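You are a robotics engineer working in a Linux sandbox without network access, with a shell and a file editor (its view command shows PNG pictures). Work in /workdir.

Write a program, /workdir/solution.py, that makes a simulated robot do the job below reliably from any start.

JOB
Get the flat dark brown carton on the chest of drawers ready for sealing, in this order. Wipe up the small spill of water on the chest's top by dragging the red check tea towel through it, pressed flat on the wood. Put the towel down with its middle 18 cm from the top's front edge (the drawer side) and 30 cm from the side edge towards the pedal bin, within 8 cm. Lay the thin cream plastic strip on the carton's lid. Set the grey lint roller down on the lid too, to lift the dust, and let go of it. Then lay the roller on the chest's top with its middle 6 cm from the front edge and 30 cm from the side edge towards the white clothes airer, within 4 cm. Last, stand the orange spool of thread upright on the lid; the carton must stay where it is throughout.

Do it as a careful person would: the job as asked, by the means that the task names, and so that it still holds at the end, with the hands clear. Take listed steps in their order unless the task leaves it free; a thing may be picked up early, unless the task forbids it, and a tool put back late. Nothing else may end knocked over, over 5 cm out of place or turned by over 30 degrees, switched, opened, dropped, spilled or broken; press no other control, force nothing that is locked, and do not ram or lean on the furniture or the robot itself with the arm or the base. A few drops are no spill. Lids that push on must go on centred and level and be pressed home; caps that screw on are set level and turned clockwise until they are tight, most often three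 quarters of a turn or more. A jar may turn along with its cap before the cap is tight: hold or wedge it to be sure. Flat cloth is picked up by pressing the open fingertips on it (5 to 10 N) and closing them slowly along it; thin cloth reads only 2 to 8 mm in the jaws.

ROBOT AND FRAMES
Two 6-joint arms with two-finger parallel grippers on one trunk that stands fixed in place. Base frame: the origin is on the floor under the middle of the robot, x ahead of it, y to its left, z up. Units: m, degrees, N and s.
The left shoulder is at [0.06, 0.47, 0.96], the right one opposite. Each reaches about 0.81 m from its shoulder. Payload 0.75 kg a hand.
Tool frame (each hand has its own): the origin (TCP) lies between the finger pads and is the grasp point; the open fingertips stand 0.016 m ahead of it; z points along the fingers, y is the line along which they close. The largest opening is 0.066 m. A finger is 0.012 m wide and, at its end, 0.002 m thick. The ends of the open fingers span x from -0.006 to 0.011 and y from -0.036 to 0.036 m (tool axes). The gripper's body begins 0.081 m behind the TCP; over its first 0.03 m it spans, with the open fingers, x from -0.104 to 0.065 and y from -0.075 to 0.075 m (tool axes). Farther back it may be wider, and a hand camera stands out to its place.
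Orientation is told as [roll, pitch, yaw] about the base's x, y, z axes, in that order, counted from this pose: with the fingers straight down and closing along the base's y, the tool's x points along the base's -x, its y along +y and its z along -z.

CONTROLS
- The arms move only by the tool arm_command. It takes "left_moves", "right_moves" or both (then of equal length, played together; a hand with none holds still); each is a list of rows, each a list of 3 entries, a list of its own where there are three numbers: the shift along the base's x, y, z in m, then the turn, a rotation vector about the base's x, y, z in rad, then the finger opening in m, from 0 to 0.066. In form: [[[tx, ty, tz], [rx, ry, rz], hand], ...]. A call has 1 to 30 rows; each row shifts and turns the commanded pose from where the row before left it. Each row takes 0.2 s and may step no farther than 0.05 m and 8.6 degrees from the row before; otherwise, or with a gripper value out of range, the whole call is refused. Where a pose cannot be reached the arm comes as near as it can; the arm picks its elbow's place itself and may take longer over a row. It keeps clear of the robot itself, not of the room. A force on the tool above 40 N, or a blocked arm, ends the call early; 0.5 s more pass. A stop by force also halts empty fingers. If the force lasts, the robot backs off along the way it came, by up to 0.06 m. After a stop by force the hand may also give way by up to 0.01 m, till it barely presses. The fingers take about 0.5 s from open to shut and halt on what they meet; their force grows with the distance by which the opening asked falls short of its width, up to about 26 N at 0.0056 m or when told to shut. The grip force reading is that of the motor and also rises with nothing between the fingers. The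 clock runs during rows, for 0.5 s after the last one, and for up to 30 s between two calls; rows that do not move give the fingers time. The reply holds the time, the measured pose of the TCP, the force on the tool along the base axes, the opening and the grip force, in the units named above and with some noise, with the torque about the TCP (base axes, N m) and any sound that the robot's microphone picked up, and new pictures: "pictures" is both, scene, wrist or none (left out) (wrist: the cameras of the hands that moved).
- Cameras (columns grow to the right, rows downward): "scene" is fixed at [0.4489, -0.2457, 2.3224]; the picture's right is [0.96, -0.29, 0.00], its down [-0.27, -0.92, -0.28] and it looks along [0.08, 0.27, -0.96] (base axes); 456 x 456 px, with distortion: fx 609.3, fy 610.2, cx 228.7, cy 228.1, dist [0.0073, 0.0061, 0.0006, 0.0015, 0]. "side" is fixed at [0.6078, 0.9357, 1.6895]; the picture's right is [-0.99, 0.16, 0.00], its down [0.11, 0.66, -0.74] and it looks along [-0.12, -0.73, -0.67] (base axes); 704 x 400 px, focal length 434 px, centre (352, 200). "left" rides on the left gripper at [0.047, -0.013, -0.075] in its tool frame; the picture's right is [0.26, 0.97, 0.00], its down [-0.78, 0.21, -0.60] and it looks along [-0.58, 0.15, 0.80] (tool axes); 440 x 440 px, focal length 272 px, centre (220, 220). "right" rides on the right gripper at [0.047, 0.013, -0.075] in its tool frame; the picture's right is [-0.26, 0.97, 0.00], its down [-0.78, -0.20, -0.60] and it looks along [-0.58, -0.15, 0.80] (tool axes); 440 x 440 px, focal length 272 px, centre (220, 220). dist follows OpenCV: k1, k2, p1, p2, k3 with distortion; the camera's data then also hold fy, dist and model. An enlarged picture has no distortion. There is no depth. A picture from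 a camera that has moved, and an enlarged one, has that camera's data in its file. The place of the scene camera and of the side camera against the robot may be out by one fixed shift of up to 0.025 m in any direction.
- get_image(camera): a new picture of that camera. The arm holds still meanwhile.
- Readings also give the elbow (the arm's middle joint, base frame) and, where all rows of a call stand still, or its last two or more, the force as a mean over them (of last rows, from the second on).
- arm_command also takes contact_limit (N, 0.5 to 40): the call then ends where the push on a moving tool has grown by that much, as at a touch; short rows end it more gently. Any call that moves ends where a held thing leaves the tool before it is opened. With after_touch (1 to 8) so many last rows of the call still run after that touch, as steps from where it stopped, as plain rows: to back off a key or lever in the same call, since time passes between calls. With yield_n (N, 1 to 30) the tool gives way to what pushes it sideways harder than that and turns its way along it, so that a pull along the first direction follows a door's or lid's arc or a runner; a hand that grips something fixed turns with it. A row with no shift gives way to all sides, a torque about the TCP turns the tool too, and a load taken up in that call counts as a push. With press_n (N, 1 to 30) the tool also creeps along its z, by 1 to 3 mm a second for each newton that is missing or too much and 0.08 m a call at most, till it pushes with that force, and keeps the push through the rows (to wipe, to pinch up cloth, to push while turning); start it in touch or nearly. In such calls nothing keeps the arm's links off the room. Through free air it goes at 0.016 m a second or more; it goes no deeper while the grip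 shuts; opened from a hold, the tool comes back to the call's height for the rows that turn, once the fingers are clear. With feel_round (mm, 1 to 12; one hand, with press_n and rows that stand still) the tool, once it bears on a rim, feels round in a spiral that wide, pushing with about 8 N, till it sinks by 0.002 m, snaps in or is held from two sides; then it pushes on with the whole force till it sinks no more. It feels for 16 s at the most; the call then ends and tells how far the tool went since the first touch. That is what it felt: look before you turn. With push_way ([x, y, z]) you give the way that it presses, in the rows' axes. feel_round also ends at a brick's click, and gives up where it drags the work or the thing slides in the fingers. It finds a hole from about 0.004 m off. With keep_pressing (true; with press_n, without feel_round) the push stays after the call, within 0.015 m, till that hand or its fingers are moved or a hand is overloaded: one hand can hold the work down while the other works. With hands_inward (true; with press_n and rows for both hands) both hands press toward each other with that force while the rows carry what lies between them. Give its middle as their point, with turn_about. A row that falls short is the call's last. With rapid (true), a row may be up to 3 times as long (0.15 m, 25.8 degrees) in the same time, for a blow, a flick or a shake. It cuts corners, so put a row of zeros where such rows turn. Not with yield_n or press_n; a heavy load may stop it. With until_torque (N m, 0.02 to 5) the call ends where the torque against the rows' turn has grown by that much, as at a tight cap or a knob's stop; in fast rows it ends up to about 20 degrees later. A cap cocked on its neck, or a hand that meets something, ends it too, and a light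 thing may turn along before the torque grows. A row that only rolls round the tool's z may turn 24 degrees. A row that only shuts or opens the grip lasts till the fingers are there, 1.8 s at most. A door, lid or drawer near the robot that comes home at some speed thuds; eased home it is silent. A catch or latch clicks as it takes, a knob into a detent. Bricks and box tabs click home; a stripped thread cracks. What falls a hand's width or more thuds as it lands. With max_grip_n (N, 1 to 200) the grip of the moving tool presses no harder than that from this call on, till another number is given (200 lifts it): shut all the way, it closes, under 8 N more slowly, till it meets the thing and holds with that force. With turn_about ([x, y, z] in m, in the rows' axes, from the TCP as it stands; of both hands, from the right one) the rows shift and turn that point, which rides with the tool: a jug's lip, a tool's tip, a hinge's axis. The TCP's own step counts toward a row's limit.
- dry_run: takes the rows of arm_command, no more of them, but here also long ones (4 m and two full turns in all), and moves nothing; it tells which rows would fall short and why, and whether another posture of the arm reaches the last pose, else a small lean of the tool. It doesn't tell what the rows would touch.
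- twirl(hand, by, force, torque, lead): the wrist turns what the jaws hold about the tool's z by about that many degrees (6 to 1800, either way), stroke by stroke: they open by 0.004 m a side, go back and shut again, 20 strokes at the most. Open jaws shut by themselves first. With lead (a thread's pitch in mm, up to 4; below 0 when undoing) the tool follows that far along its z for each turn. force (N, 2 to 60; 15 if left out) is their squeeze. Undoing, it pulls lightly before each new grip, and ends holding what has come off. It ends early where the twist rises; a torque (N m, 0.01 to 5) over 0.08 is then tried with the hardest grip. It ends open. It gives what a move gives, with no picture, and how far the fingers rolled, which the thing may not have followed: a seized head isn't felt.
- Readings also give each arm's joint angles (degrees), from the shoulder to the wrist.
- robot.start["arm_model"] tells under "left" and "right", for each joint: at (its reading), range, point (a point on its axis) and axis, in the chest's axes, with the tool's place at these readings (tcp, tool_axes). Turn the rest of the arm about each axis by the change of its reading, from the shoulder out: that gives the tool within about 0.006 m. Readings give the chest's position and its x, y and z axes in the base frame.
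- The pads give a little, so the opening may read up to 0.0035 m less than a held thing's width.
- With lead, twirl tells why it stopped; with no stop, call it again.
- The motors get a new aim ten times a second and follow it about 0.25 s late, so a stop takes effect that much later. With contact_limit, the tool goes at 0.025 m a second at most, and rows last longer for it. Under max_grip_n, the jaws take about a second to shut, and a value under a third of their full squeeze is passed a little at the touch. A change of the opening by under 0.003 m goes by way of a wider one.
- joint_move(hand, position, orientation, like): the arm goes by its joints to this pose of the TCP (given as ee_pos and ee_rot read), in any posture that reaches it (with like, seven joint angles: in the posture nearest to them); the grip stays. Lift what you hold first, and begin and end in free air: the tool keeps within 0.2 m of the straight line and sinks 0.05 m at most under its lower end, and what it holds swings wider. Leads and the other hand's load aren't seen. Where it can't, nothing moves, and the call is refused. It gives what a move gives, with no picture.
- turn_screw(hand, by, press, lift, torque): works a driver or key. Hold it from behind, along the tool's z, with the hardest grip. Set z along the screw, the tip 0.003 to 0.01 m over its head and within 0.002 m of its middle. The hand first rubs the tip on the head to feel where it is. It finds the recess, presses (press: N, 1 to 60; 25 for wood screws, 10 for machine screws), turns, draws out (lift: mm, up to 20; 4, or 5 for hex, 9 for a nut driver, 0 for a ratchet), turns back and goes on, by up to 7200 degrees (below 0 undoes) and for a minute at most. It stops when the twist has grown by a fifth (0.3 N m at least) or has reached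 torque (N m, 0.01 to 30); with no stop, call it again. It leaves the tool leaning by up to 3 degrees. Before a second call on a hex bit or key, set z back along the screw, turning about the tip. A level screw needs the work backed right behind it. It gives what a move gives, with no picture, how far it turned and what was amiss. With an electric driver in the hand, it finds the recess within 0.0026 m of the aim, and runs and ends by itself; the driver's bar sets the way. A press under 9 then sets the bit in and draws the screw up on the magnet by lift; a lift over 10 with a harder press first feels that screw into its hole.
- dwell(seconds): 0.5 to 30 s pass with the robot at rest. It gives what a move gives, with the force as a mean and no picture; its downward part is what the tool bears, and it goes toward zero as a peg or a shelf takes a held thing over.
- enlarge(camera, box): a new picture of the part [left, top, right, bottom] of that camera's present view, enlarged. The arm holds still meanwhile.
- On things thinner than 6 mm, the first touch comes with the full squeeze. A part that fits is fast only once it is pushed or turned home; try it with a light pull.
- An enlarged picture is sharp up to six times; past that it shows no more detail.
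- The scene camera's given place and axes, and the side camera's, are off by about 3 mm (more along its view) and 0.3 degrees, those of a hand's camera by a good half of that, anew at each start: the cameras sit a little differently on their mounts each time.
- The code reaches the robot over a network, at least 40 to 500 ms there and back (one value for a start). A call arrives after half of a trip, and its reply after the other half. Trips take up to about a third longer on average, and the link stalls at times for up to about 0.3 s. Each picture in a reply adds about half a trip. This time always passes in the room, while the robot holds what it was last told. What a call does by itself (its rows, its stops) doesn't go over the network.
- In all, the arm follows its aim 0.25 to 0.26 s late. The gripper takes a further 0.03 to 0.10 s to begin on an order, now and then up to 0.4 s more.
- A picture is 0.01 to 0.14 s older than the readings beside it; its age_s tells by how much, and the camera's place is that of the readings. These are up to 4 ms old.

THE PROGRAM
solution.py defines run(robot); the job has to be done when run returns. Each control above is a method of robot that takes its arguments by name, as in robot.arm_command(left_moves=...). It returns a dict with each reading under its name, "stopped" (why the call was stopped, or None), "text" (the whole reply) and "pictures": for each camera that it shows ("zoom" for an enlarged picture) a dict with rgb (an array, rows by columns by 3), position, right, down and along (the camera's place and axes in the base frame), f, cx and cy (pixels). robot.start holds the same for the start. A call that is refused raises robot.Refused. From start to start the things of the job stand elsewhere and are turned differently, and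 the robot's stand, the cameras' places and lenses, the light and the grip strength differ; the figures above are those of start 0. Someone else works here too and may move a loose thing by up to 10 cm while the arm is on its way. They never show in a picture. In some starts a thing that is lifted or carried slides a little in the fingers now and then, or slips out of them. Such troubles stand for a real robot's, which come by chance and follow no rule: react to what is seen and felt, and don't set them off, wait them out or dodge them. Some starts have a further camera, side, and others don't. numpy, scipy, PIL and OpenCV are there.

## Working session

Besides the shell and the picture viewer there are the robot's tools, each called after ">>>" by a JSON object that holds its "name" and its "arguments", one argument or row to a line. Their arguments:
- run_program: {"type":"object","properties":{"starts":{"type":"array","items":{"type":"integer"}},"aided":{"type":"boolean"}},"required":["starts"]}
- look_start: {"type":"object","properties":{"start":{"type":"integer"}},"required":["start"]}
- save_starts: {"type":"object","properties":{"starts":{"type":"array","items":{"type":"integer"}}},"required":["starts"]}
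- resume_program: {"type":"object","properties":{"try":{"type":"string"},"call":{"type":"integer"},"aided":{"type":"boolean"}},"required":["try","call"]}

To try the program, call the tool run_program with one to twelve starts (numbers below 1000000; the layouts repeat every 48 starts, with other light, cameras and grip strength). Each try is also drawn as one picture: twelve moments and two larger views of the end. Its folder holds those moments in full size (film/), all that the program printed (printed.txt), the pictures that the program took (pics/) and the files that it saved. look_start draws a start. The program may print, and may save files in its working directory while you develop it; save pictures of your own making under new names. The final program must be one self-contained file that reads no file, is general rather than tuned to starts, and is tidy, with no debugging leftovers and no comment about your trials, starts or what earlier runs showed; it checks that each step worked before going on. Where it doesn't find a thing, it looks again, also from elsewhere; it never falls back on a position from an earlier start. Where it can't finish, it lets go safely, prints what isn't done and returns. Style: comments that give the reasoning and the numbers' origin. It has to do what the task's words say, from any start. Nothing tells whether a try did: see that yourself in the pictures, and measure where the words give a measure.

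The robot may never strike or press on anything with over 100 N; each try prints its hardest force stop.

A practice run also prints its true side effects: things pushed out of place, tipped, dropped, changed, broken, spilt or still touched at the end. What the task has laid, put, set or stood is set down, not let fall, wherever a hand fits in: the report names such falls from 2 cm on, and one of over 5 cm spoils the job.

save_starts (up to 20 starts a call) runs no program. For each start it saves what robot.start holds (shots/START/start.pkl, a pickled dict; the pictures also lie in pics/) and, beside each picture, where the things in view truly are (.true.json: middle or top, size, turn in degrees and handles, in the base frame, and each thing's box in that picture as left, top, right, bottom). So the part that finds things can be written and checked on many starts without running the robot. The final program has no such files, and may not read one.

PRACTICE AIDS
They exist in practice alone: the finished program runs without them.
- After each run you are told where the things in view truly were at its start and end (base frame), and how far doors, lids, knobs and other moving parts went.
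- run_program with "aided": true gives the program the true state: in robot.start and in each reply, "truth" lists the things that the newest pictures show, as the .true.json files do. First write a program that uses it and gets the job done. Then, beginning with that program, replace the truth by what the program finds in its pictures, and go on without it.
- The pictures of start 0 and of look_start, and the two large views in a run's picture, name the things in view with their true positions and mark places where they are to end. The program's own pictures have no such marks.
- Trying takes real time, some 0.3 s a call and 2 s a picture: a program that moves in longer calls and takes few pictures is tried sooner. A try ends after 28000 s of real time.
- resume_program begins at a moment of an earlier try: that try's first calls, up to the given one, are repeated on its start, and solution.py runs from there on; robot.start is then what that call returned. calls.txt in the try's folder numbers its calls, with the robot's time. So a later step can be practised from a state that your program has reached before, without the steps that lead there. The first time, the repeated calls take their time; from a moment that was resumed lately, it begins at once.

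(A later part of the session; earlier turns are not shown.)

```bash
cd /workdir/dev; cat src/10_head.py src/20_view.py src/30_things.py
```

```text
"""Gets the carton on the chest of drawers ready for sealing.

All places are in the base frame as the scene camera sees it. That camera may be shifted, and the
hands are not quite where their motors say, so each hand first finds its true pose in this frame
by looking at the towel's check pattern. The hand camera has a last look before every grasp, and
the scene camera checks every step. Units: m, degrees, N.
"""
from contextlib import suppress
from copy import copy
from dataclasses import dataclass
from typing import Callable

import cv2
import numpy as np
from scipy import ndimage
from scipy.spatial.transform import Rotation

# ------------------------------------------------------------------ the things and the job
# Sizes are those of the things themselves, measured on rectified pictures.
TOP = 0.95                                 # height of the chest's top
CHEST = np.array([0.446, 0.80])            # its depth and width; the wall is right behind it
CARTON = np.array([0.36, 0.19, 0.075])
LID = TOP + CARTON[2]

# From the job: (from the front edge, to the left of the top's middle). The pedal bin stands on the
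# left and the airer on the right, so 0.30 m from their side edges is 0.10 m off the middle.
TOWEL_GOAL, TOWEL_WITHIN = np.array([0.18, CHEST[1] / 2 - 0.30]), 0.08
ROLLER_GOAL, ROLLER_WITHIN = np.array([0.06, 0.30 - CHEST[1] / 2]), 0.04

UP = np.array([0.0, 0.0, 1.0])


class GiveUp(Exception):
    """The job cannot be finished; the text says why."""


class Hitch(GiveUp):
    """This attempt cannot go on, but another one may succeed after a new look at the room."""


def turn_z(yaw):
    """Rotation matrix (or a stack of them) about the vertical."""
    return Rotation.from_rotvec(np.radians(yaw)[..., None] * UP).as_matrix()


def unit(v):
    return v / np.linalg.norm(v, axis=-1, keepdims=True)


def grid(*axes):
    """All combinations of the axes' values, one per row."""
    return np.stack(np.meshgrid(*axes, indexing="ij"), -1).reshape(-1, len(axes))


def steps(half, step):
    """Values from -half to half, with 0 among them."""
    count = round(half / step)
    return np.arange(-count, count + 1) * step


def ramp(x, low, high):
    """0 at low, 1 at high, straight between them."""
    return np.clip((x - low) / (high - low), 0, 1)


@dataclass
class Pose:
    """A place and a set of axes (columns). Both may be stacks."""
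    p: np.ndarray
    R: np.ndarray

    def __matmul__(self, other):
        return Pose(self.p + (self.R @ other.p[..., None])[..., 0], self.R @ other.R)

    def __getitem__(self, index):
        return Pose(self.p[index], self.R[index])

    def inverse(self):
        back = np.swapaxes(self.R, -1, -2)
        return Pose(-(back @ self.p[..., None])[..., 0], back)

    def world(self, points):
        return points @ np.swapaxes(self.R, -1, -2) + (self.p[..., None, :] if np.ndim(points) > 1 else self.p)

    def local(self, points):
        return (points - self.p) @ self.R

    def shifted(self, by):
        return Pose(self.p + by, self.R)

    def twisted(self, twist):
        """Turned about its own origin by twist[:3] (rad) and shifted by twist[3:]."""
        return Pose(self.p + twist[3:], Rotation.from_rotvec(twist[:3]).as_matrix() @ self.R)

    @property
    def yaw(self):
        return np.degrees(np.arctan2(self.R[..., 1, 0], self.R[..., 0, 0]))


def flat(x, y, z, yaw):
    """The pose (or poses) of something that lies level."""
    return Pose(np.stack(np.broadcast_arrays(x, y, z), -1).astype(float), turn_z(np.asarray(yaw, float)))


# ------------------------------------------------------------------ pictures
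LIGHT, RED, WARM = 0, 1, 2


class View:
    """One picture with its camera.

    Colours are logarithms, so that a camera's gain and cast are mere offsets: LIGHT is green,
    RED is red + blue - 2 green, WARM is red - blue. RED hardly changes with shadow or glare: it
    is 0.09 higher on the wood and over 0.25 higher on the towel's lines than on anything pale.
    """

    def __init__(self, picture, move=None):
        self.camera = Pose(np.array(picture["position"], float),
                           np.array([picture[k] for k in ("right", "down", "along")], float).T)
        if move is not None:
            self.camera = move @ self.camera
        self.focal = picture["f"]
        self.lens = np.array([[self.focal, 0, picture["cx"] - 0.5],
                              [0, picture.get("fy") or self.focal, picture["cy"] - 0.5], [0, 0, 1]])
        rgb = picture["rgb"].astype(np.float32)
        if picture.get("dist") is not None:
            rgb = cv2.undistort(rgb, self.lens, np.array(picture["dist"], float))
        # The blur and the 6 grey levels keep the grain of dark pixels from ruling the logarithm.
        r, g, b = cv2.split(np.log(blur(rgb, 0.7) + 6))
        self.colour = np.dstack([g, r + b - 2 * g, r - b])
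        self.shape = g.shape

    def pixels(self, points):
        matrix = self.lens @ self.camera.R.T
        matrix = np.c_[matrix, -matrix @ self.camera.p].astype(np.float32)
        seen = cv2.transform(np.asarray(points, np.float32).reshape(-1, 1, 3), matrix)
        return (seen[..., :2] / np.maximum(seen[..., 2:], 0.01)).reshape(np.shape(points)[:-1] + (2,))

    def pixel(self, point):
        """The size of a pixel at that point."""
        return np.linalg.norm(point - self.camera.p) / self.focal

    def sample(self, image, points):
        """The values that an image of this view has at points in space; 0 outside the picture."""
        return read(image, self.pixels(points))


def read(image, pixels):
    """Bilinear samples of an image at an array of (column, row)."""
    at = pixels.reshape(-1, 2).astype(np.float32)
    # cv2.remap takes less than 32767 places a side, so they are folded into rows.
    folded = np.resize(at, (len(at) // 1024 + 1, 1024, 2))
    values = cv2.remap(np.asarray(image, np.float32), folded, None, cv2.INTER_LINEAR)
    return values.reshape((-1,) + image.shape[2:])[:len(at)].reshape(pixels.shape[:-1] + image.shape[2:])


def blur(image, sigma):
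    return cv2.GaussianBlur(np.asarray(image, np.float32), (0, 0), sigma)


def disc(radius):
    return cv2.getStructuringElement(cv2.MORPH_ELLIPSE, (2 * int(round(radius)) + 1,) * 2)


def grow(mask, radius):
    return cv2.dilate(mask.astype(np.uint8), disc(radius)) > 0


def biggest(mask):
    labels, count = ndimage.label(mask)
    return labels == 1 + np.argmax(np.bincount(labels.ravel(), minlength=2)[1:])


class Sheet:
    """A grid of square cells over a level rectangle, given in the axes of a pose."""

    def __init__(self, frame, low, high, cell):
        self.frame, self.low, self.cell = frame, np.array(low, float), cell
        along, across = (np.arange(a, b + cell / 2, cell) for a, b in zip(low, high))
        self.flat = grid(along, across).reshape(len(along), len(across), 2)

    def points(self, height):
        return self.frame.world(np.dstack([self.flat, np.full(self.flat.shape[:2], height - self.frame.p[2])]))

    def sample(self, image, points):
        return read(image, (self.frame.local(points)[..., 1::-1] - self.low[::-1]) / self.cell)


def rectangle_rim(size, count):
    """Points round a level rectangle about the origin, and their outward normals."""
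    points, normals = [], []
    for normal in ([1, 0], [-1, 0], [0, 1], [0, -1]):
        along = np.linspace(-0.48, 0.48, count)[:, None] * np.abs(normal[::-1])
        points.append((np.array(normal) / 2 + along) * size[:2])
        normals.append(np.tile(normal, (count, 1)))
    return (np.pad(np.vstack(a).astype(float), ((0, 0), (0, 1))) for a in (points, normals))


def find_chest(picture):
    """The chest's frame (origin at the middle of the top's front edge, x to the back, y to the left)
    and the move that puts the scene camera at its true height above the top. None if not seen."""
    view = View(picture)
    light, wood = view.colour[..., LIGHT], np.clip(view.colour[..., RED] - np.median(view.colour[..., RED]), -0.1, 0.15) / 0.25
    rim, normal = rectangle_rim(CHEST, 100)

    def top(guess):
        return flat(guess[..., 0], guess[..., 1], TOP + guess[..., 2], guess[..., 3])

    def contrast(guess, width, every=1):
        inside, outside = (view.sample(wood, top(guess).world((rim + side * width * normal)[::every])) for side in (-1, 1))
        return inside - outside

    # The robot faces the chest from within reach. The carton's side can pass for an edge of the top,
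    # so the first guess must also hold no floor: nothing light that is neither wood nor near the towel's lines.
    no_floor = (blur(wood, 2) > 0.15) | grow(redness(view) > 0.5, 14) | (light < np.percentile(light, 90) - 0.8)
    guesses = grid(0.6 + steps(0.24, 0.02), steps(0.7, 0.02), [0], steps(6, 6))
    within = top(guesses).world(grid(steps(0.2, 0.04), steps(0.38, 0.02), [0]))
    best = guesses[np.argmax(contrast(guesses, 0.02, 3).mean(-1) + 2 * view.sample(no_floor, within).mean(-1))]
    for width in (0.012, 0.006, 0.003, 0.002):
        # The search narrows with the probe. As the carton can hide much of an edge, the fine fits
        # use only the stretches that have wood well inside them.
        bare = 1 if width > 0.01 else ramp(contrast(best, 0.018), 0.15, 0.3)
        guesses = best + grid(*[steps(width * 1.5, width / 2)] * 2, steps(width * 3, width), steps(200 * width, 100 * width))
        best = guesses[np.argmax(np.mean(contrast(guesses, width) * bare, -1))]
    if contrast(best, 0.004).mean() < 0.1:
        return None
    middle = flat(best[0], best[1], TOP, best[3])
    return middle.shifted(-middle.R[:, 0] * CHEST[0] / 2), flat(0, 0, -best[2], 0)


# ------------------------------------------------------------------ finding the things
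def box(length, width, height):
    return grid(*[(-size / 2, size / 2) for size in (length, width, height)])


def turned(*rings):
    """Corners of a round piece along x, from rings of (x, radius)."""
    angle = np.radians(np.arange(0, 360, 15))
    return np.array([[x, radius * np.cos(a), radius * np.sin(a)] for x, radius in rings for a in angle])


def rod(start, end, radius):
    return turned((start, radius), (end, radius))


@dataclass
class Part:
    """A convex piece of a thing."""
    corners: np.ndarray
    tint: tuple      # the mix of LIGHT, RED and WARM in which it stands out from wood, lid and floor
    low: tuple       # the range of its colour in light and shade, against the towel's white
    high: tuple


@dataclass(eq=False)
class Kind:
    """A thing's shape, with x along its length, and the ways in which it can rest."""
    name: str
    parts: list
    rests: list      # (height of its middle, its tilt about y, the yaws that look different)
    width: float = 0.0       # between the jaws
    feet: tuple = (0,)       # x of the places that need support
    holds: tuple = (0,)      # x of the places to hold it by, the best first
    lean: float = 0          # how far the hand may lean about its length, where that is level
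    roomy: float = 0.06      # a safe distance from its feet to an edge
    sharp: tuple = ()        # the edge_score that it reaches, and its likes do not, for the scene camera and for a hand's
    details: tuple = ()      # convex pieces that show in a close view, where they differ from the parts

    def resting(self, rest, x, y, floor, yaw):
        height, tilt, _ = self.rests[rest]
        return flat(x, y, floor + height, yaw) @ Pose(np.zeros(3), Rotation.from_euler("y", tilt, True).as_matrix())


STRIP = Kind("strip", [Part(box(0.17, 0.014, 0.012), (1, -4, 0), (-0.5, -0.08, -0.2), (1, 0.04, 0.15))],
             rests=[(0.006, 0, np.arange(0, 180, 4.0))], width=0.014, feet=(-0.07, 0.07),
             holds=(0, 0.02, -0.02, 0.04, -0.04, 0.06, -0.06), lean=12, roomy=0.03, sharp=(0.8, 0.87))
# The roller's weight is in its head, so its handle hovers level. It is held there too: by the
# handle, the narrow pads cannot keep it from swinging head down.
HANDLE = turned((-0.113, 0.005), (-0.108, 0.0105), (-0.099, 0.0138), (-0.066, 0.0152), (0.005, 0.0102))
ROLLER = Kind("roller", [Part(rod(0.005, 0.105, 0.0258), (1, -4, -1), (-0.9, -0.06, -0.25), (0.5, 0.04, 0.06)),
                         Part(HANDLE, (0, -4, -3), (-1.4, -0.04, -0.3), (-0.1, 0.06, 0.02))],
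              rests=[(0.0255, 0, np.arange(0, 360, 6.0))], width=0.051, feet=(0.005, 0.08),
              holds=(0.035, 0.02, 0.05, 0.06), lean=24, sharp=(0.68, 0.6))
SPOOL = Kind("spool", [Part(rod(-0.0215, 0.0215, 0.014), (0.6, -4, 0.8), (-2.5, -3, 0.15), (1, 0, 5))],
             rests=[(0.0215, -90, np.zeros(1)), (0.014, 0, np.arange(0, 180, 15.0))], width=0.022, holds=(0.004,),
             lean=24, sharp=(0.72, 0.75), details=(rod(0.019, 0.0215, 0.0142), rod(-0.019, 0.019, 0.0127), rod(-0.0215, -0.019, 0.0142)))
BOX = Kind("carton", [Part(box(*CARTON[:2], 0) + UP * CARTON[2] / 2, None, (-1.5, -0.06, -0.08), (-0.4, 0.035, 0.2))],
           rests=[(CARTON[2] / 2, 0, np.arange(0, 180, 3.0))])


def outline(corners, eye, count=40):
    """Evenly spaced points on the outline that a convex piece shows to an eye, and their outward normals."""
    middle = corners.mean(0)
    ray = unit(middle - eye)
    across = np.linalg.svd(ray[None])[2][1:]
    seen = (corners - eye) @ across.T / np.maximum((corners - eye) @ ray, 0.002)[:, None]
    order = cv2.convexHull(seen.astype(np.float32), returnPoints=False)[:, 0]
    start, end = corners[order], corners[np.roll(order, -1)]
    length = np.linalg.norm(seen[np.roll(order, -1)] - seen[order], axis=1) + 1e-9
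    at = np.interp((np.arange(count) + 0.5) / count * length.sum(), np.r_[0, np.cumsum(length)], np.arange(len(order) + 1))
    edge = at.astype(int)
    points = start[edge] + (at - edge)[:, None] * (end - start)[edge]
    normals = unit(np.cross((end - start)[edge], points - eye))
    return points, normals * np.sign(np.sum(normals * (points - middle), 1, keepdims=True))


def rim_score(view, kind, pose, shifts, width, hidden=None):
    """How well the thing's outline fits at pose + each shift: 1 where all of it is an edge of the right sense.

    Only differences of colour count, so this serves in any camera and light. Rim points that
    `hidden` (an image) covers are left out, but more than half must be seen for a full score.
    """
    total = seen = 0
    free = np.float32(np.ones(view.shape) if hidden is None else ~hidden)
    for part in kind.parts:
        points, normals = outline(pose.world(part.corners), view.camera.p, 80 if kind is BOX else 40)
        inside, outside = (view.pixels(shifts[:, None] + points + side * width * normals) for side in (-1, 1))
        step = read(view.colour, inside) - read(view.colour, outside)
        # The lid is lighter than the wood in one place and darker in another: any change counts for it.
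        step = np.linalg.norm(step * (1, 5, 2), axis=-1) if part.tint is None else step @ part.tint
        valid = (read(free, inside) > 0.99) & (read(free, outside) > 0.99)
        total = total + np.sum(np.tanh(step / 0.6) * valid, 1)
        seen = seen + valid.mean(1) / len(kind.parts)
    return total / (len(kind.parts) * len(points) * np.maximum(seen, 0.6))


def edge_score(view, kind, pose, shifts, width, hidden=None, share=0.5):
    """Like rim_score, but for close views, where light and background can give an edge either sense.

    What counts is that the colour changes more across the outline than right beside it. That
    `share` of the outline must be seen for a full score.
    """
    total = seen = count = 0
    free = np.float32(np.ones(view.shape) if hidden is None else ~hidden)
    nearer = np.zeros(view.shape, bool)
    pieces = [pose.world(corners) for corners in kind.details or [part.corners for part in kind.parts]]
    for corners in sorted(pieces, key=lambda piece: np.linalg.norm(piece.mean(0) - view.camera.p)):
        points, normals = outline(corners, view.camera.p, 60)
        shows = view.sample(nearer, points) < 0.5
        nearer = nearer | covers(view, corners)
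        pixels = np.array([view.pixels(shifts[:, None] + points + side * width * normals) for side in (-3, -1, 1, 3)])
        inner, across, outer = np.linalg.norm(np.diff(read(view.colour, pixels) * (1, 3, 2), axis=0), axis=-1)
        valid = shows & np.all(read(free, pixels[1:3]) > 0.99, 0)
        total = total + np.sum(np.tanh(np.maximum(across - np.minimum(inner, outer), 0) / 0.12) * valid, 1)
        seen, count = seen + valid.sum(1), count + shows.sum()
    return total / np.maximum(seen, count * share)


def likeness(view, part, white):
    """An image that is near 1 where the part's colour shows."""
    within = np.minimum(view.colour - white - part.low, part.high - (view.colour - white))
    return np.prod(ramp(within / (0.2, 0.02, 0.05), -1, 1), -1).astype(np.float32)


def colour_score(view, kind, pose, shifts, images):
    """The share of the thing's inside that has its colour."""
    score = 0
    for part, image in zip(kind.parts, images):
        corners = pose.world(part.corners)
        rim, middle = outline(corners, view.camera.p, 12)[0], corners.mean(0)
        inner = np.vstack([middle + share * (rim - middle) for share in (0.25, 0.65)])
        score = score + view.sample(image, shifts[:, None] + inner).mean(1) / len(images)
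    return score


def refine(view, kind, pose, reach, turn, hidden=None, score=rim_score, by_hand=False):
    """The best fit within about `reach` and `turn` degrees of pose, and its score.

    A hand's camera is near enough for an error of its own height to show, so there the height may
    vary too. It also sees things end on, so a shift must pay for itself, or the fit would drift.
    """
    first, pixel, spread = pose.p, view.pixel(pose.p), (5 * reach, 5 * reach, 0.016)
    length = np.linalg.norm(kind.parts[0].corners[:, :2], axis=1).max()
    step = 0.003
    while True:
        shifts = grid(steps(reach, step), steps(reach, step), steps(step * by_hand, step))
        fine = np.degrees(step / length)
        poses = [pose.twisted(np.r_[np.radians(a) * UP, 0, 0, 0]) for a in steps(turn * (pose.R[2, 0] < 0.7), fine)]
        scores = np.array([score(view, kind, each, shifts, max(step, 1.5 * pixel), hidden) for each in poses])
        drift = np.sum(((pose.p + shifts - first) / spread) ** 2, 1)
        which, where = np.unravel_index(np.argmax(scores - by_hand * drift), scores.shape)
        pose = poses[which].shifted(shifts[where])
        if step < 0.001:
            return pose, scores[which, where]
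        reach, turn, step = step, fine, step / 2


def search(view, kind, white, places, hidden=None):
    """The best fit of a thing whose foot is at one of `places`: (pose, score from 0 to 1)."""
    images = [likeness(view, part, white) for part in kind.parts]
    if hidden is not None:
        images = [image * ~hidden for image in images]
    best = []
    for rest, (height, _, yaws) in enumerate(kind.rests if len(places) else ()):
        # The middle of the thing lies on or right beside its first part, which rules out most places at once.
        middles = places + UP * (height + kind.parts[0].corners[:, 2].mean())
        spots = places[view.sample(cv2.dilate(images[0], disc(3)), middles) > 0.5]
        for yaw in yaws if len(spots) else ():
            pose = kind.resting(rest, *spots.mean(0), yaw)
            shifts = spots - spots.mean(0)
            colour = colour_score(view, kind, pose, shifts, images)
            keep = np.argsort(-colour)[:300]
            score = colour[keep] * rim_score(view, kind, pose, shifts[keep], 0.008 if kind is BOX else 0.004, hidden)
            best.append((score.max(), pose.shifted(shifts[keep[np.argmax(score)]])))
    fits = [(None, 0.0)]
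    for _, pose in sorted(best, key=lambda b: -b[0])[:4]:
        pose, score = refine(view, kind, pose, 0.009, 3, hidden)
        fits.append((pose, score * colour_score(view, kind, pose, np.zeros((1, 3)), images)[0]))
    return max(fits, key=lambda fit: fit[1])


def covers(view, corners):
    """The pixels that a convex piece takes up; none if it reaches behind the camera."""
    if view.camera.local(corners)[:, 2].min() < 0.005:
        return np.zeros(view.shape, bool)
    hull = cv2.convexHull(np.round(view.pixels(corners)).astype(np.int32))
    return cv2.fillConvexPoly(np.zeros(view.shape, np.uint8), hull, 1) > 0


def redness(view):
    """An image that is near 1 on the towel's red lines: red pixels with a much lighter one close by."""
    light = view.colour[..., LIGHT]
    cloth = cv2.dilate(light, disc(6)) > np.percentile(light, 90) - 0.9
    return ramp(view.colour[..., RED] - np.median(view.colour[..., RED]), 0.13, 0.4) * cloth


def find_towel(view, sheet):
    """The cells of the sheet that the towel covers, and the colour of its white. None if not seen."""
    cells = sheet.points(TOP + 0.002)
    colour, lines = view.sample(view.colour, cells), view.sample(redness(view), cells) > 0.5
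    # The lines are up to 0.08 m apart and end at the hem, so closing the gaps gives the cloth.
    pad = round(0.06 / sheet.cell)
    wide = np.pad(cv2.morphologyEx(lines.astype(np.uint8), cv2.MORPH_OPEN, np.ones((2, 2))), pad) > 0
    closed = ndimage.distance_transform_edt(ndimage.distance_transform_edt(~wide) < pad) > pad - 1
    core = biggest(closed[pad:-pad, pad:-pad])
    plain = core & ~grow(lines, 0.006 / sheet.cell)
    if plain.sum() * sheet.cell ** 2 < 0.01:
        return None
    white = np.median(colour[plain], 0)
    # Beyond the outermost lines, the hem is what is light and not the colour of glaring wood.
    pale = (colour[..., LIGHT] > white[LIGHT] - 0.55) & (colour[..., RED] < white[RED] + 0.04)
    cloth = np.uint8(core | grow(core, 0.025 / sheet.cell) & pale)
    cloth = cv2.morphologyEx(cv2.morphologyEx(cloth, cv2.MORPH_CLOSE, disc(2)), cv2.MORPH_OPEN, disc(4))
    return ndimage.binary_fill_holes(biggest(cloth > 0)), white


def dullness(view, sheet, bare):
    """For each cell, how much less red it is than nearly all the bare wood 0.045 m round it.

    Water greys the wood, by 0.04 under glare and 0.25 elsewhere. Glare, shadows and edges also
    change the colour, but not against all sides of a patch so small.
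    """
    colour = view.sample(view.colour, sheet.points(TOP))
    weight = blur(bare, 0.005 / sheet.cell)
    red = blur((colour[..., RED] + colour[..., WARM]) * bare, 0.005 / sheet.cell) / np.maximum(weight, 1e-3)
    angles = np.radians(np.arange(0, 360, 22.5))
    ring = np.array([ndimage.shift(np.where(weight > 0.6, red, np.inf), 0.045 / sheet.cell * np.array([np.cos(a), np.sin(a)]),
                                   order=0, cval=np.inf) for a in angles])
    ring.sort(0)
    return blur(np.where((weight > 0.9) & np.isfinite(ring[8]), np.maximum(ring[1] - red, 0), 0), 0.008 / sheet.cell)
```

```bash
cd /workdir/dev; cat src/50_arm.py src/55_calib.py src/70_eyes.py
```

```text
# ------------------------------------------------------------------ the arms
# From the robot's description and its arm model.
SHOULDER = {"left": np.array([0.06, 0.47, 0.96]), "right": np.array([0.06, -0.47, 0.96])}
UPPER_ARM, FOREARM, HAND = 0.306, 0.30, 0.20
DOWN = np.diag([-1.0, 1.0, -1.0])          # fingers straight down, closing along y
OPEN, TIP = 0.066, 0.016
SHIFT = np.array([0.015, 0.015, 0.004])    # the spread of the scene camera's place, once the top has told its height
# At this height the fingertips pass 0.035 m over the roller lying on the lid, the highest thing there is.
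TRAVEL = LID + 0.051 + TIP + 0.035


def tool_axes(yaw, tilt, lean=0):
    """Fingers tilted forward along the heading `yaw`, then leaning sideways about that heading."""
    angles = np.stack(np.broadcast_arrays(yaw, lean, -np.asarray(tilt)), -1)
    return Rotation.from_euler("ZXY", angles, degrees=True).as_matrix() @ DOWN


def heading(vector):
    return np.degrees(np.arctan2(vector[..., 1], vector[..., 0]))


def angle_about(axis, a, b):
    return np.degrees(np.arctan2(np.sum(np.cross(a, b) * axis, -1), np.sum(a * b, -1)))


class Posture:
    """How an arm stands, elbow up, to have its tool at a pose (or at a stack of them)."""

    def __init__(self, side, pose):
        self.shoulder, self.fingers, self.jaws = SHOULDER[side], pose.R[..., 2], pose.R[..., 1]
        self.wrist = pose.p - HAND * self.fingers
        to_wrist = self.wrist - self.shoulder
        self.reach = np.linalg.norm(to_wrist, axis=-1)
        out = unit(to_wrist * (1, 1, 0))
        cosine = (UPPER_ARM ** 2 + self.reach ** 2 - FOREARM ** 2) / (2 * UPPER_ARM * self.reach)
        rise = (np.arcsin(to_wrist[..., 2] / self.reach) + np.arccos(np.clip(cosine, -1, 1)))[..., None]
        self.elbow = self.shoulder + UPPER_ARM * (np.cos(rise) * out + np.sin(rise) * UP)
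        self.forearm = unit(self.wrist - self.elbow)
        self.hinge = np.cross(UP, out)
        self.wrist_hinge = unit(np.cross(self.forearm, self.fingers))

    def cost(self):
        """0 for an easy posture, over 100 for one that the arm cannot take.

        The wrist gets 0.606 m from the shoulder at most, bends 126 degrees and rolls 175. Towards
        full stretch the joints' friction reads as 20 to 30 N, close to the force that stops a call.
        """
        bend = angle_about(self.wrist_hinge, self.forearm, self.fingers)
        twist = np.abs(angle_about(self.forearm, self.hinge, self.wrist_hinge))
        roll = np.abs(angle_about(self.fingers, self.wrist_hinge, self.jaws))
        beyond = (self.reach > 0.596) | (self.reach < 0.2) | (bend > 121) | (bend < 15) | (twist > 110) | (roll > 163)
        return (8 * ramp(self.reach, 0.5, 0.596) ** 3 + (twist / 60) ** 2 + (roll / 130) ** 2
                + 2 * ramp(bend, 108, 121) + 2 * ramp(bend, 40, 18) + 1000 * beyond)

    def errors(self, tcp):
        """The twist of the tool for a unit of each error: the six joints' zeros, then a shift of the frame.

        The units are the spreads of these errors: the light wrist joints are off by degrees.
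        """
        axes = np.array([UP, self.hinge, self.hinge, self.forearm, self.wrist_hinge, self.fingers])
        points = np.array([self.shoulder, self.shoulder, self.elbow, self.wrist, self.wrist, self.wrist])
        joints = np.hstack([axes, np.cross(axes, tcp - points)]).T * np.radians([1, 0.6, 0.6, 3, 2, 2.5])
        return np.hstack([joints, np.vstack([np.zeros((3, 3)), np.diag(SHIFT)])])


def glide(side, start, end, count):
    """`count` poses on the way from start to end, and the cost of the worst posture among them.

    The wrist goes in an arc round the shoulder, so the arm is nowhere more stretched or folded than
    at the ends. The hand swings about the vertical, so that what it holds stays level, and takes
    the way round that its wrist allows.
    """
    share = np.arange(1, count + 1)[:, None] / count
    first, last = (complex(*(pose.p - HAND * pose.R[:, 2] - SHOULDER[side])[:2]) for pose in (start, end))
    arc = first * (last / first) ** share
    turn = Rotation.from_matrix(end.R @ start.R.T).as_quat(canonical=True)
    yaw = 2 * np.degrees(np.arctan2(turn[2], turn[3]))
    rest = Rotation.from_matrix(turn_z(-yaw) @ end.R @ start.R.T).as_rotvec()
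    ways = []
    for swing in [yaw] + [yaw - 360 * np.sign(yaw)] * int(abs(yaw) > 30):
        axes = turn_z(share[:, 0] * swing) @ Rotation.from_rotvec(share * rest).as_matrix() @ start.R
        across = SHOULDER[side][:2] + np.c_[arc.real, arc.imag] + HAND * axes[:, :2, 2]
        poses = Pose(np.c_[across, start.p[2] + share * (end.p - start.p)[2]], axes)
        posture = Posture(side, poses)
        wraps = np.abs(np.diff(angle_about(posture.fingers, posture.wrist_hinge, posture.jaws))) > 180
        cost = posture.cost()
        ways.append((poses, cost.max() + cost.mean() / 10 + 5000 * wraps.any() + abs(swing) / 360))
    return min(ways, key=lambda way: way[1])


def away(hand):
    """The way along which a hand comes and goes: along its fingers, but no flatter than 45 degrees."""
    back, jaws = -hand.R[..., 2], hand.R[..., 1]
    steepest = unit(UP - jaws * jaws[..., 2:])
    rise = np.sum(back * steepest, -1, keepdims=True)
    return unit(back + np.maximum(np.sqrt(np.maximum(1 - rise ** 2, 0)) - rise, 0) * steepest)


def raised(hand, height):
    """The hand drawn away until it is at least that high."""
    way = away(hand)
    return hand.shifted(np.maximum(height - hand.p[..., 2], 0)[..., None] * way / way[..., 2:])


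def parking(side):
    """A pose over the robot's own platform, out of the scene camera's way."""
    way = np.sign(SHOULDER[side][1])
    return Pose(np.array([0.1, 0.19 * way, 1.15]), tool_axes(-80 * way, 0))


class Arm:
    """One arm, moved by its true pose.

    Every move is reckoned from where the hand is, not from where it was told to be. The soft joints'
    sag is thus carried along, and their friction can only make a move fall short, which `settle` mends.
    """

    def __init__(self, robot, side):
        self.robot, self.side = robot, side
        self.errors = np.zeros(9)
        self.white = None        # the towel's white in this hand's camera, known once the arm is calibrated
        self.opening, self.parked = OPEN, False
        self.note(robot.start)

    def note(self, reply):
        self.reply = reply
        axes = Rotation.from_euler("xyz", reply[self.side + "_ee_rot"], degrees=True).as_matrix() @ DOWN
        self.reading = Pose(np.array(reply[self.side + "_ee_pos"], float), axes)
        self.gap = reply[self.side + "_finger_gap"]

    def error(self, pose):
        return Posture(self.side, pose).errors(pose.p) @ self.errors

    @property
    def pose(self):
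        return self.reading.twisted(self.error(self.reading))

    def look(self):
        """A new picture from the hand's camera, seen from the hand's true pose."""
        return View(self.robot.get_image(camera=self.side)["pictures"][self.side], self.pose @ self.reading.inverse())

    def follow(self, goal=None, speed=0.15, opening=None, pause=0, **options):
        """Goes to the goal, if any, at `speed` m/s or less and waits `pause` rows. Returns why it stopped early, if it did."""
        last, rows = self.reading, []
        if goal is not None:
            way = glide(self.side, last, goal.twisted(-self.error(goal.twisted(-self.error(goal)))), 240)[0]
            shift = np.linalg.norm(np.diff(way.p, axis=0), axis=1).max()
            turn = np.degrees(Rotation.from_matrix(way.R[1] @ way.R[0].T).magnitude())
            # A row takes 0.2 s and may turn 8.6 degrees.
            count = int(240 * max(shift / (0.2 * speed), turn / 7.5)) + 1
            for k in np.arange(1, count + 1) * 240 // count - 1:
                rows.append([(way.p[k] - last.p).tolist(), Rotation.from_matrix(way.R[k] @ last.R.T).as_rotvec().tolist()])
                last = way[k]
        rows += [[[0, 0, 0], [0, 0, 0]]] * pause
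        openings = np.linspace(self.opening, self.opening if opening is None else opening, len(rows) + 1)[1:]
        rows = [row + [float(gap)] for row, gap in zip(rows, openings)]
        self.opening, self.parked = openings[-1], False
        while rows:
            part, rows = rows[:30], rows[30:]
            self.note(self.robot.arm_command(**{self.side + "_moves": part}, **options))
            dbg('move', self, goal, len(part), options)  #DBG
            if self.reply["stopped"]:
                return self.reply["stopped"]
        return None

    def settle(self, goal, within, tries=4, **options):
        """Goes to the goal and corrects until the hand is within that distance of it. Tells whether it is."""
        for _ in range(tries):
            self.follow(goal, **options)
            if np.linalg.norm(self.pose.p - goal.p) < within:
                return True
        return False

    def sink(self, goal, within):
        """Settles among things. A short, slow move ends within 0.01 m unless something is in the way, so it does not push on."""
        for _ in range(3):
            stopped = self.follow(goal, speed=0.06)
            short = np.linalg.norm(self.pose.p - goal.p)
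            if stopped or short > 0.014:
                raise Hitch(f"something is in the {self.side} hand's way")
            if short < within:
                break

    def reach(self, goal, **options):
        """A move through free air. Friction alone can stop a call, so the arm has three tries to get near the goal."""
        if not self.settle(goal, 0.025, 3, **options):
            raise Hitch(f"the {self.side} arm is held up")

    def travel(self, goal, **options):
        """Takes the hand up, across above everything on the chest and down to the goal."""
        if self.pose.p[2] < TRAVEL - 0.02:
            self.reach(raised(self.pose, TRAVEL + 0.01))
        self.reach(raised(goal, TRAVEL), speed=0.22, **options)
        if goal.p[2] < TRAVEL:
            self.reach(goal, speed=0.12)

    def park(self):
        if not self.parked:
            self.travel(parking(self.side), opening=OPEN)
            self.parked = True


# The outside of the hand in tool axes. A finger (y from its inner face) tapers from 0.027 m thick
# to its tip; behind the fingers come the rail, the camera on +x, a bracket on -x and the wrist.
FINGER = np.array([[side * np.interp(z, (-0.054, -0.02, TIP), (0.028, 0.013, 0.006)), np.interp(z, (-0.034, TIP), (0.027, 0.002)), z]
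                   for z in np.arange(TIP, -0.06, -0.01) for side in (-1, 1)])
BODY = np.vstack([grid((-0.03, 0.03), steps(0.076, 0.038), (-0.072,)), grid((0.065,), (-0.035, 0, 0.035), (-0.078, -0.11)),
                  grid((-0.104,), (-0.03, 0.03), (-0.10,)), grid((-0.15,), (-0.03, 0.03), (-0.12,)),
                  grid((-0.045, 0.045), (-0.045, 0.045), (-0.14, -0.2))])


def fingers(gap):
    """Points in five layers through the space that the fingers sweep from an opening (or an array of them)."""
    one = FINGER + np.asarray(gap)[..., None, None] / 2 * np.array([0, 1, 0])
    return np.concatenate([one * (1, share, 1) for share in steps(1, 0.5)], -2)


# ------------------------------------------------------------------ where a hand truly is
def finger_mask(view, arm):
    """The pixels of a hand camera's picture that the hand's own fingers take up."""
    finger = FINGER + (0, arm.gap / 2, 0)
    finger = np.vstack([finger, finger * (1, 0, 1) + (0, arm.gap / 2, 0), grid((-0.03,), (arm.gap / 2, 0.07), (-0.08,))])
    return grow(covers(view, arm.pose.world(finger)) | covers(view, arm.pose.world(finger * (1, -1, 1))), 9)


def correlation(a, b, weight):
    """Weighted correlation along the last axis."""
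    weight = weight / (weight.sum(-1, keepdims=True) + 1e-9)
    a, b = (x - np.sum(x * weight, -1, keepdims=True) for x in (a, b))
    return np.sum(a * b * weight, -1) / np.sqrt(np.sum(a * a * weight, -1) * np.sum(b * b * weight, -1) + 1e-9)


class Pattern:
    """The towel's red lines and its hem as the scene camera maps them: a target for the hand cameras."""

    def __init__(self, view, sheet, towel):
        self.sheet, self.cells = sheet, sheet.points(TOP + 0.002)
        self.lines = view.sample(redness(view), self.cells) * towel
        self.towel, self.near = towel, grow(towel, 0.03 / sheet.cell)

    def sharpness(self, camera, focal):
        """A weight for each cell: the lines are 0.005 m wide, so they fade where a pixel covers more."""
        ray = self.cells - camera.p
        footprint = np.sum(ray * ray, -1) / np.abs(ray[..., 2]) / focal
        return self.near / (1 + (footprint / 0.004) ** 2)

    def rough(self, view, hand, free, red):
        """Twists of the hand that bring the picture near the map, the likeliest first."""
        cells, weight = self.cells[::5, ::5], self.sharpness(view.camera, view.focal)[::5, ::5]
        use = weight > 0
        wanted = [blur(image, 4)[::5, ::5][use] for image in (self.lines, self.towel)]
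        light = view.colour[..., LIGHT] - np.percentile(view.colour[..., LIGHT], 95)
        images = np.dstack([blur(red, 6), blur(np.maximum(ramp(light, -1.1, -0.5), red), 3), free])
        twists = grid(*[np.radians(steps(7.5, 2.5))] * 3, steps(0.018, 0.018), steps(0.018, 0.018), [0])
        back = Rotation.from_rotvec(twists[:, :3]).as_matrix()
        seen = view.sample(images, (cells[use] - hand.p - twists[:, None, 3:]) @ back + hand.p)
        score = sum(correlation(seen[..., k], wanted[k], seen[..., 2] * weight[use]) for k in (0, 1))
        return twists[np.argsort(-score)[:3]]

    def align(self, view, hand, free, red, twist):
        """Gauss-Newton from a rough twist: (twist, information matrix, correlation of picture and map)."""
        prior = np.diag(1 / np.array([0.1] * 3 + [0.03] * 2 + [0.015]) ** 2)
        for sigma in (0.012, 0.012, 0.008, 0.008, 0.005, 0.005, 0.003, 0.003, 0.003):
            true = hand.twisted(twist)
            camera = true @ hand.inverse() @ view.camera
            seen, valid = cv2.split(view.sample(np.dstack([red, free]), hand.world(true.local(self.cells))))
            sigma /= self.sheet.cell
            weight = self.sharpness(camera, view.focal) * valid * blur(valid, sigma) ** 4
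            use = weight > 0.02
            if use.sum() < 500:
                return twist, None, 0.0
            seen, wanted = blur(seen * valid, sigma), blur(self.lines * valid, sigma)
            seen *= np.sum(weight * wanted) / (np.sum(weight * seen) + 1e-9)
            # A twist moves each ray; where the ray meets the top, it slides over the map's slope.
            slope = np.dstack(np.gradient((seen + wanted) / 2, self.sheet.cell))[use] @ self.sheet.frame.R[:, :2].T
            ray = self.cells[use] - camera.p
            slope[:, 2] = -np.sum(slope * ray, 1) / ray[:, 2]
            J = np.hstack([np.cross(self.cells[use] - true.p, slope), slope])
            # Neighbouring cells err together (blur, waves in the cloth), so some 200 count as one.
            weighted = J.T * weight[use] / (200 * np.average((seen - wanted)[use] ** 2, weights=weight[use]))
            twist = twist + np.linalg.solve(weighted @ J + prior, weighted @ (seen - wanted)[use] - prior @ twist)
        return twist, weighted @ J, correlation(seen[use], wanted[use], weight[use])

    def sight(self, arm, view, hidden):
        """What a picture from the hand says of its pose: (twist from the reading, information, match from 0 to 1)."""
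        hand, free, red = arm.pose, np.float32(~hidden), redness(view)
        starts = [np.zeros(6)] + ([] if arm.white is not None else list(self.rough(view, hand, free, red)))
        twist, weight, match = max((self.align(view, hand, free, red, start) for start in starts), key=lambda fit: fit[2])
        true = hand.twisted(twist)
        return np.r_[Rotation.from_matrix(true.R @ arm.reading.R.T).as_rotvec(), true.p - arm.reading.p], weight, match

    def white(self, view):
        """The colour of the cloth between the lines, as a hand's camera has it."""
        colours = view.sample(view.colour, self.cells[self.towel & ~grow(self.lines > 0.3, 4)])
        return np.median(colours[colours[:, LIGHT] > colours[:, LIGHT].max() - 0.5], 0)

    def unmoved(self, view):
        """Whether a new scene picture shows the lines where they were mapped, as far as no arm hides them."""
        lines = view.sample(redness(view), self.cells) * self.near
        return np.sum(lines * grow(self.lines > 0.3, 2)) > 0.7 * np.sum(lines)


# ------------------------------------------------------------------ looking
# Each arm's errors are its six joints' zeros and the shift of the frame, which both arms share.
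ERRORS = {"left": np.r_[0:6, 12:15], "right": np.r_[6:15]}


class Eyes:
    """Keeps the room up to date from the cameras."""

    def __init__(self, robot, arms):
        self.robot, self.arms = robot, arms
        self.room = self.move = self.scene = self.white = None
        # The normal equations for the arms' errors; they begin as the prior, 1 for each.
        self.normal, self.total = np.eye(15), np.zeros(15)

    def overview(self):
        return View(self.robot.get_image(camera="scene")["pictures"]["scene"], self.move)

    def zoom(self, point, half):
        """An enlarged scene picture that reaches `half` m to all sides of a point."""
        size = self.scene.shape[0]
        reach = min(half * self.scene.focal / self.scene.camera.local(point)[2], size / 2)
        x, y = np.clip(self.scene.pixels(point), reach, size - reach)
        frame = [int(v) for v in (x - reach, y - reach, x + reach, y + reach)]
        return View(self.robot.enlarge(camera="scene", box=frame)["pictures"]["zoom"], self.move)

    def survey(self):
        """Takes both hands out of the way and finds the towel, the carton and the three things."""
        for arm in self.arms.values():
            arm.park()
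        for _ in range(3):
            picture = self.robot.get_image(camera="scene")["pictures"]["scene"]
            if self.room is None:
                found = find_chest(picture)
                if found is None:
                    continue
                self.room, self.move = Room(found[0]), found[1]
            self.scene = View(picture, self.move)
            towel = find_towel(self.scene, self.room.sheet)
            if towel is not None:
                self.room.towel, self.white = towel
                if self.find_carton():
                    break
        else:
            raise GiveUp("the chest with the towel and the carton is not to be seen")
        for kind in (ROLLER, SPOOL, STRIP):
            self.find(kind)
        dbg('survey', self)  #DBG

    def find_carton(self):
        room = self.room
        pose, score = (None, 0) if room.carton is None else refine(self.scene, BOX, room.carton, 0.006, 1)
        if score < 0.5:
            pose, score = search(self.scene, BOX, self.white, room.sheet.points(TOP)[::4, ::4].reshape(-1, 3))
        if score > 0.25:
            room.carton = pose
        return score > 0.25

    def places(self):
        """Points 0.004 m apart on the lid and on the rest of the top."""
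        places = self.room.sheet.points(TOP)[::2, ::2].reshape(-1, 3)
        on_lid = np.all(np.abs(self.room.carton.local(places)[:, :2]) < CARTON[:2] / 2, 1)
        return places + np.outer(on_lid, UP * CARTON[2])

    def hiding(self, view, kind, on_lid):
        """The pixels in which a thing cannot show: those of the other things and, if it is lower, of the lid."""
        pieces = [pose.world(part.corners) for other, pose in self.room.things.items()
                  if other is not kind for part in other.parts]
        if not on_lid:
            pieces.append(self.room.carton.world(BOX.parts[0].corners))
        return np.any([covers(view, piece) for piece in pieces] + [np.zeros(view.shape, bool)], 0)

    def seek(self, view, kind, white, places, hidden=False):
        """The likeliest pose of the thing at these places, and its score."""
        on_lid = places[:, 2] > LID - 0.01
        return max((search(view, kind, white, places[on_lid == lid], hidden | self.hiding(view, kind, lid))
                    for lid in (False, True)), key=lambda fit: fit[1])

    def on_towel(self, places):
        return (self.room.sheet.sample(grow(self.room.towel, 1), places) > 0.5) & (places[:, 2] < LID - 0.01)

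    def confirm(self, view, kind, pose, least, hidden=False):
        """Enters the thing at about that pose if nearly all its outline shows there. Tells whether it did."""
        on_lid = self.room.on_lid(pose)
        hidden = hidden | self.hiding(view, kind, on_lid)
        pose, _ = refine(view, kind, pose, 0.003, 1, hidden, edge_score)
        sharp = edge_score(view, kind, pose, np.zeros((1, 3)), 1.5 * view.pixel(pose.p), hidden, 0.85)[0]
        dbg('find', self, kind, pose, 0, sharp)  #DBG
        # A stretch of floor between an edge and a joint of the tiles looks like the strip, but has no support.
        if sharp > least and self.room.inside(pose.p, on_lid) > -0.002:
            self.room.things[kind] = pose
        return kind in self.room.things

    def find(self, kind):
        """Looks for the thing where it should be, then everywhere. Each likely pose is put to the test of a close-up."""
        last, places = self.room.things.pop(kind, None), self.places()

        def near(pose):
            return np.linalg.norm((places - pose.p)[:, :2], axis=1) < 0.025

        # The towel's own stripes pass for a pale thing, so on the towel is the last place to look.
        cloth, untried = self.on_towel(places), np.ones(len(places), bool)
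        for among in ([] if last is None else [near(last)]) + [~cloth, ~cloth, ~cloth, cloth]:
            guess, score = self.seek(self.scene, kind, self.white, places[among & untried])
            if score < 0.1:
                continue
            view = self.zoom(guess.p, 0.07 if kind is SPOOL else 0.15)
            pose, score = self.seek(view, kind, self.white, places[near(guess)])
            if score > 0.15 and self.confirm(view, kind, pose, kind.sharp[0]):
                return
            untried &= ~near(guess)

    def find_by_hand(self, arm, kind):
        """Searches a new picture of the hand's camera for the thing. Tells whether it is there."""
        view, places = arm.look(), self.places()
        hidden = finger_mask(view, arm)
        pose, score = self.seek(view, kind, arm.white, places[~self.on_towel(places)], hidden)
        return score > 0.2 and self.confirm(view, kind, pose, max(kind.sharp), hidden)

    def close_look(self, arm, kind, expected, reach):
        """The pose of a thing as the hand's camera sees it, or None if it is not within about `reach` of the expected one."""
        view = arm.look()
        hidden = finger_mask(view, arm) | self.hiding(view, kind, True)
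        pose, score = refine(view, kind, expected, reach, 3, hidden, edge_score, True)
        # A long thing that has been pushed lengthwise still fits with its sides, but better further along.
        along = np.outer(steps(0.1, 0.004), pose.R[:, 0] * (1, 1, 0))
        rival = pose.shifted(along[np.argmax(edge_score(view, kind, pose, along, 0.003, hidden))])
        rival, better = refine(view, kind, rival, 0.006, 3, hidden, edge_score, True)
        dbg('close', score, better, np.linalg.norm(rival.p - pose.p))  #DBG
        if better > score + 0.06:
            pose, score = rival, better * (np.linalg.norm(rival.p - pose.p) < 0.012)
        return pose if score > kind.sharp[1] else None

    def blocked(self, view):
        """The pixels in which the carton and the things hide the top."""
        return self.hiding(view, None, False) | covers(view, self.room.carton.world(box(*CARTON)))

    def towel_middle(self):
        return self.room.sheet.flat[self.room.towel].mean(0)

    def wet(self, view, hidden=False):
        """The dullness of the bare wood that a camera sees."""
        sheet = self.room.sheet
        # The towel's pale hem is found to about 0.01 m.
        covered = grow(self.room.towel, 0.01 / sheet.cell) | (view.sample(~(hidden | self.blocked(view)), sheet.points(TOP)) < 0.99)
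        return dullness(view, sheet, ~grow(np.pad(covered[1:-1, 1:-1], 1, constant_values=True), 0.008 / sheet.cell))

    def calibrate(self, arm):
        """Lets the hand look at the towel from three postures. False if the towel is no longer as mapped."""
        room = self.room
        middle = room.at(self.towel_middle())
        pattern = Pattern(self.zoom(middle, 0.3), room.sheet, room.towel)
        for turn, tilt in ((-15, 0), (0, 30), (15, 10)):
            arm.travel(plan_look(arm.side, middle, turn, tilt))
            view, hand = arm.look(), arm.pose
            if not pattern.unmoved(self.overview()):
                return False
            twist, weight, match = pattern.sight(arm, view, finger_mask(view, arm) | self.blocked(view))
            dbg('sight', arm, twist, match)  #DBG
            # A good fit correlates by 0.7 to 0.99. Sag and play, which no constant error of a
            # joint explains, add some 0.3 degrees and 0.0015 m to its uncertainty.
            if match > 0.6:
                play = np.diag(np.r_[[np.radians(0.3)] * 3, [0.0015] * 3] ** 2)
                weight = np.linalg.inv(np.linalg.inv(weight + np.eye(6)) + play)
                J = np.zeros((6, 15))
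                J[:, ERRORS[arm.side]] = Posture(arm.side, arm.reading).errors(arm.reading.p)
                self.normal += J.T @ weight @ J
                self.total += J.T @ weight @ twist
                for each in self.arms.values():
                    each.errors = np.linalg.solve(self.normal, self.total)[ERRORS[each.side]]
                view.camera = arm.pose @ hand.inverse() @ view.camera
                arm.white = pattern.white(view)
        dbg('calibrated', arm)  #DBG
        return True

    def adopt_shift(self):
        """Puts the scene camera where the arms have found it to be, so that the plans know how far they have to reach."""
        shift = -np.linalg.solve(self.normal, self.total)[12:] * SHIFT * (1, 1, 0)
        self.move, self.room = self.move.shifted(shift), Room(self.room.chest.shifted(shift))
        for arm in self.arms.values():
            arm.errors[6:8] = 0
        self.survey()
```

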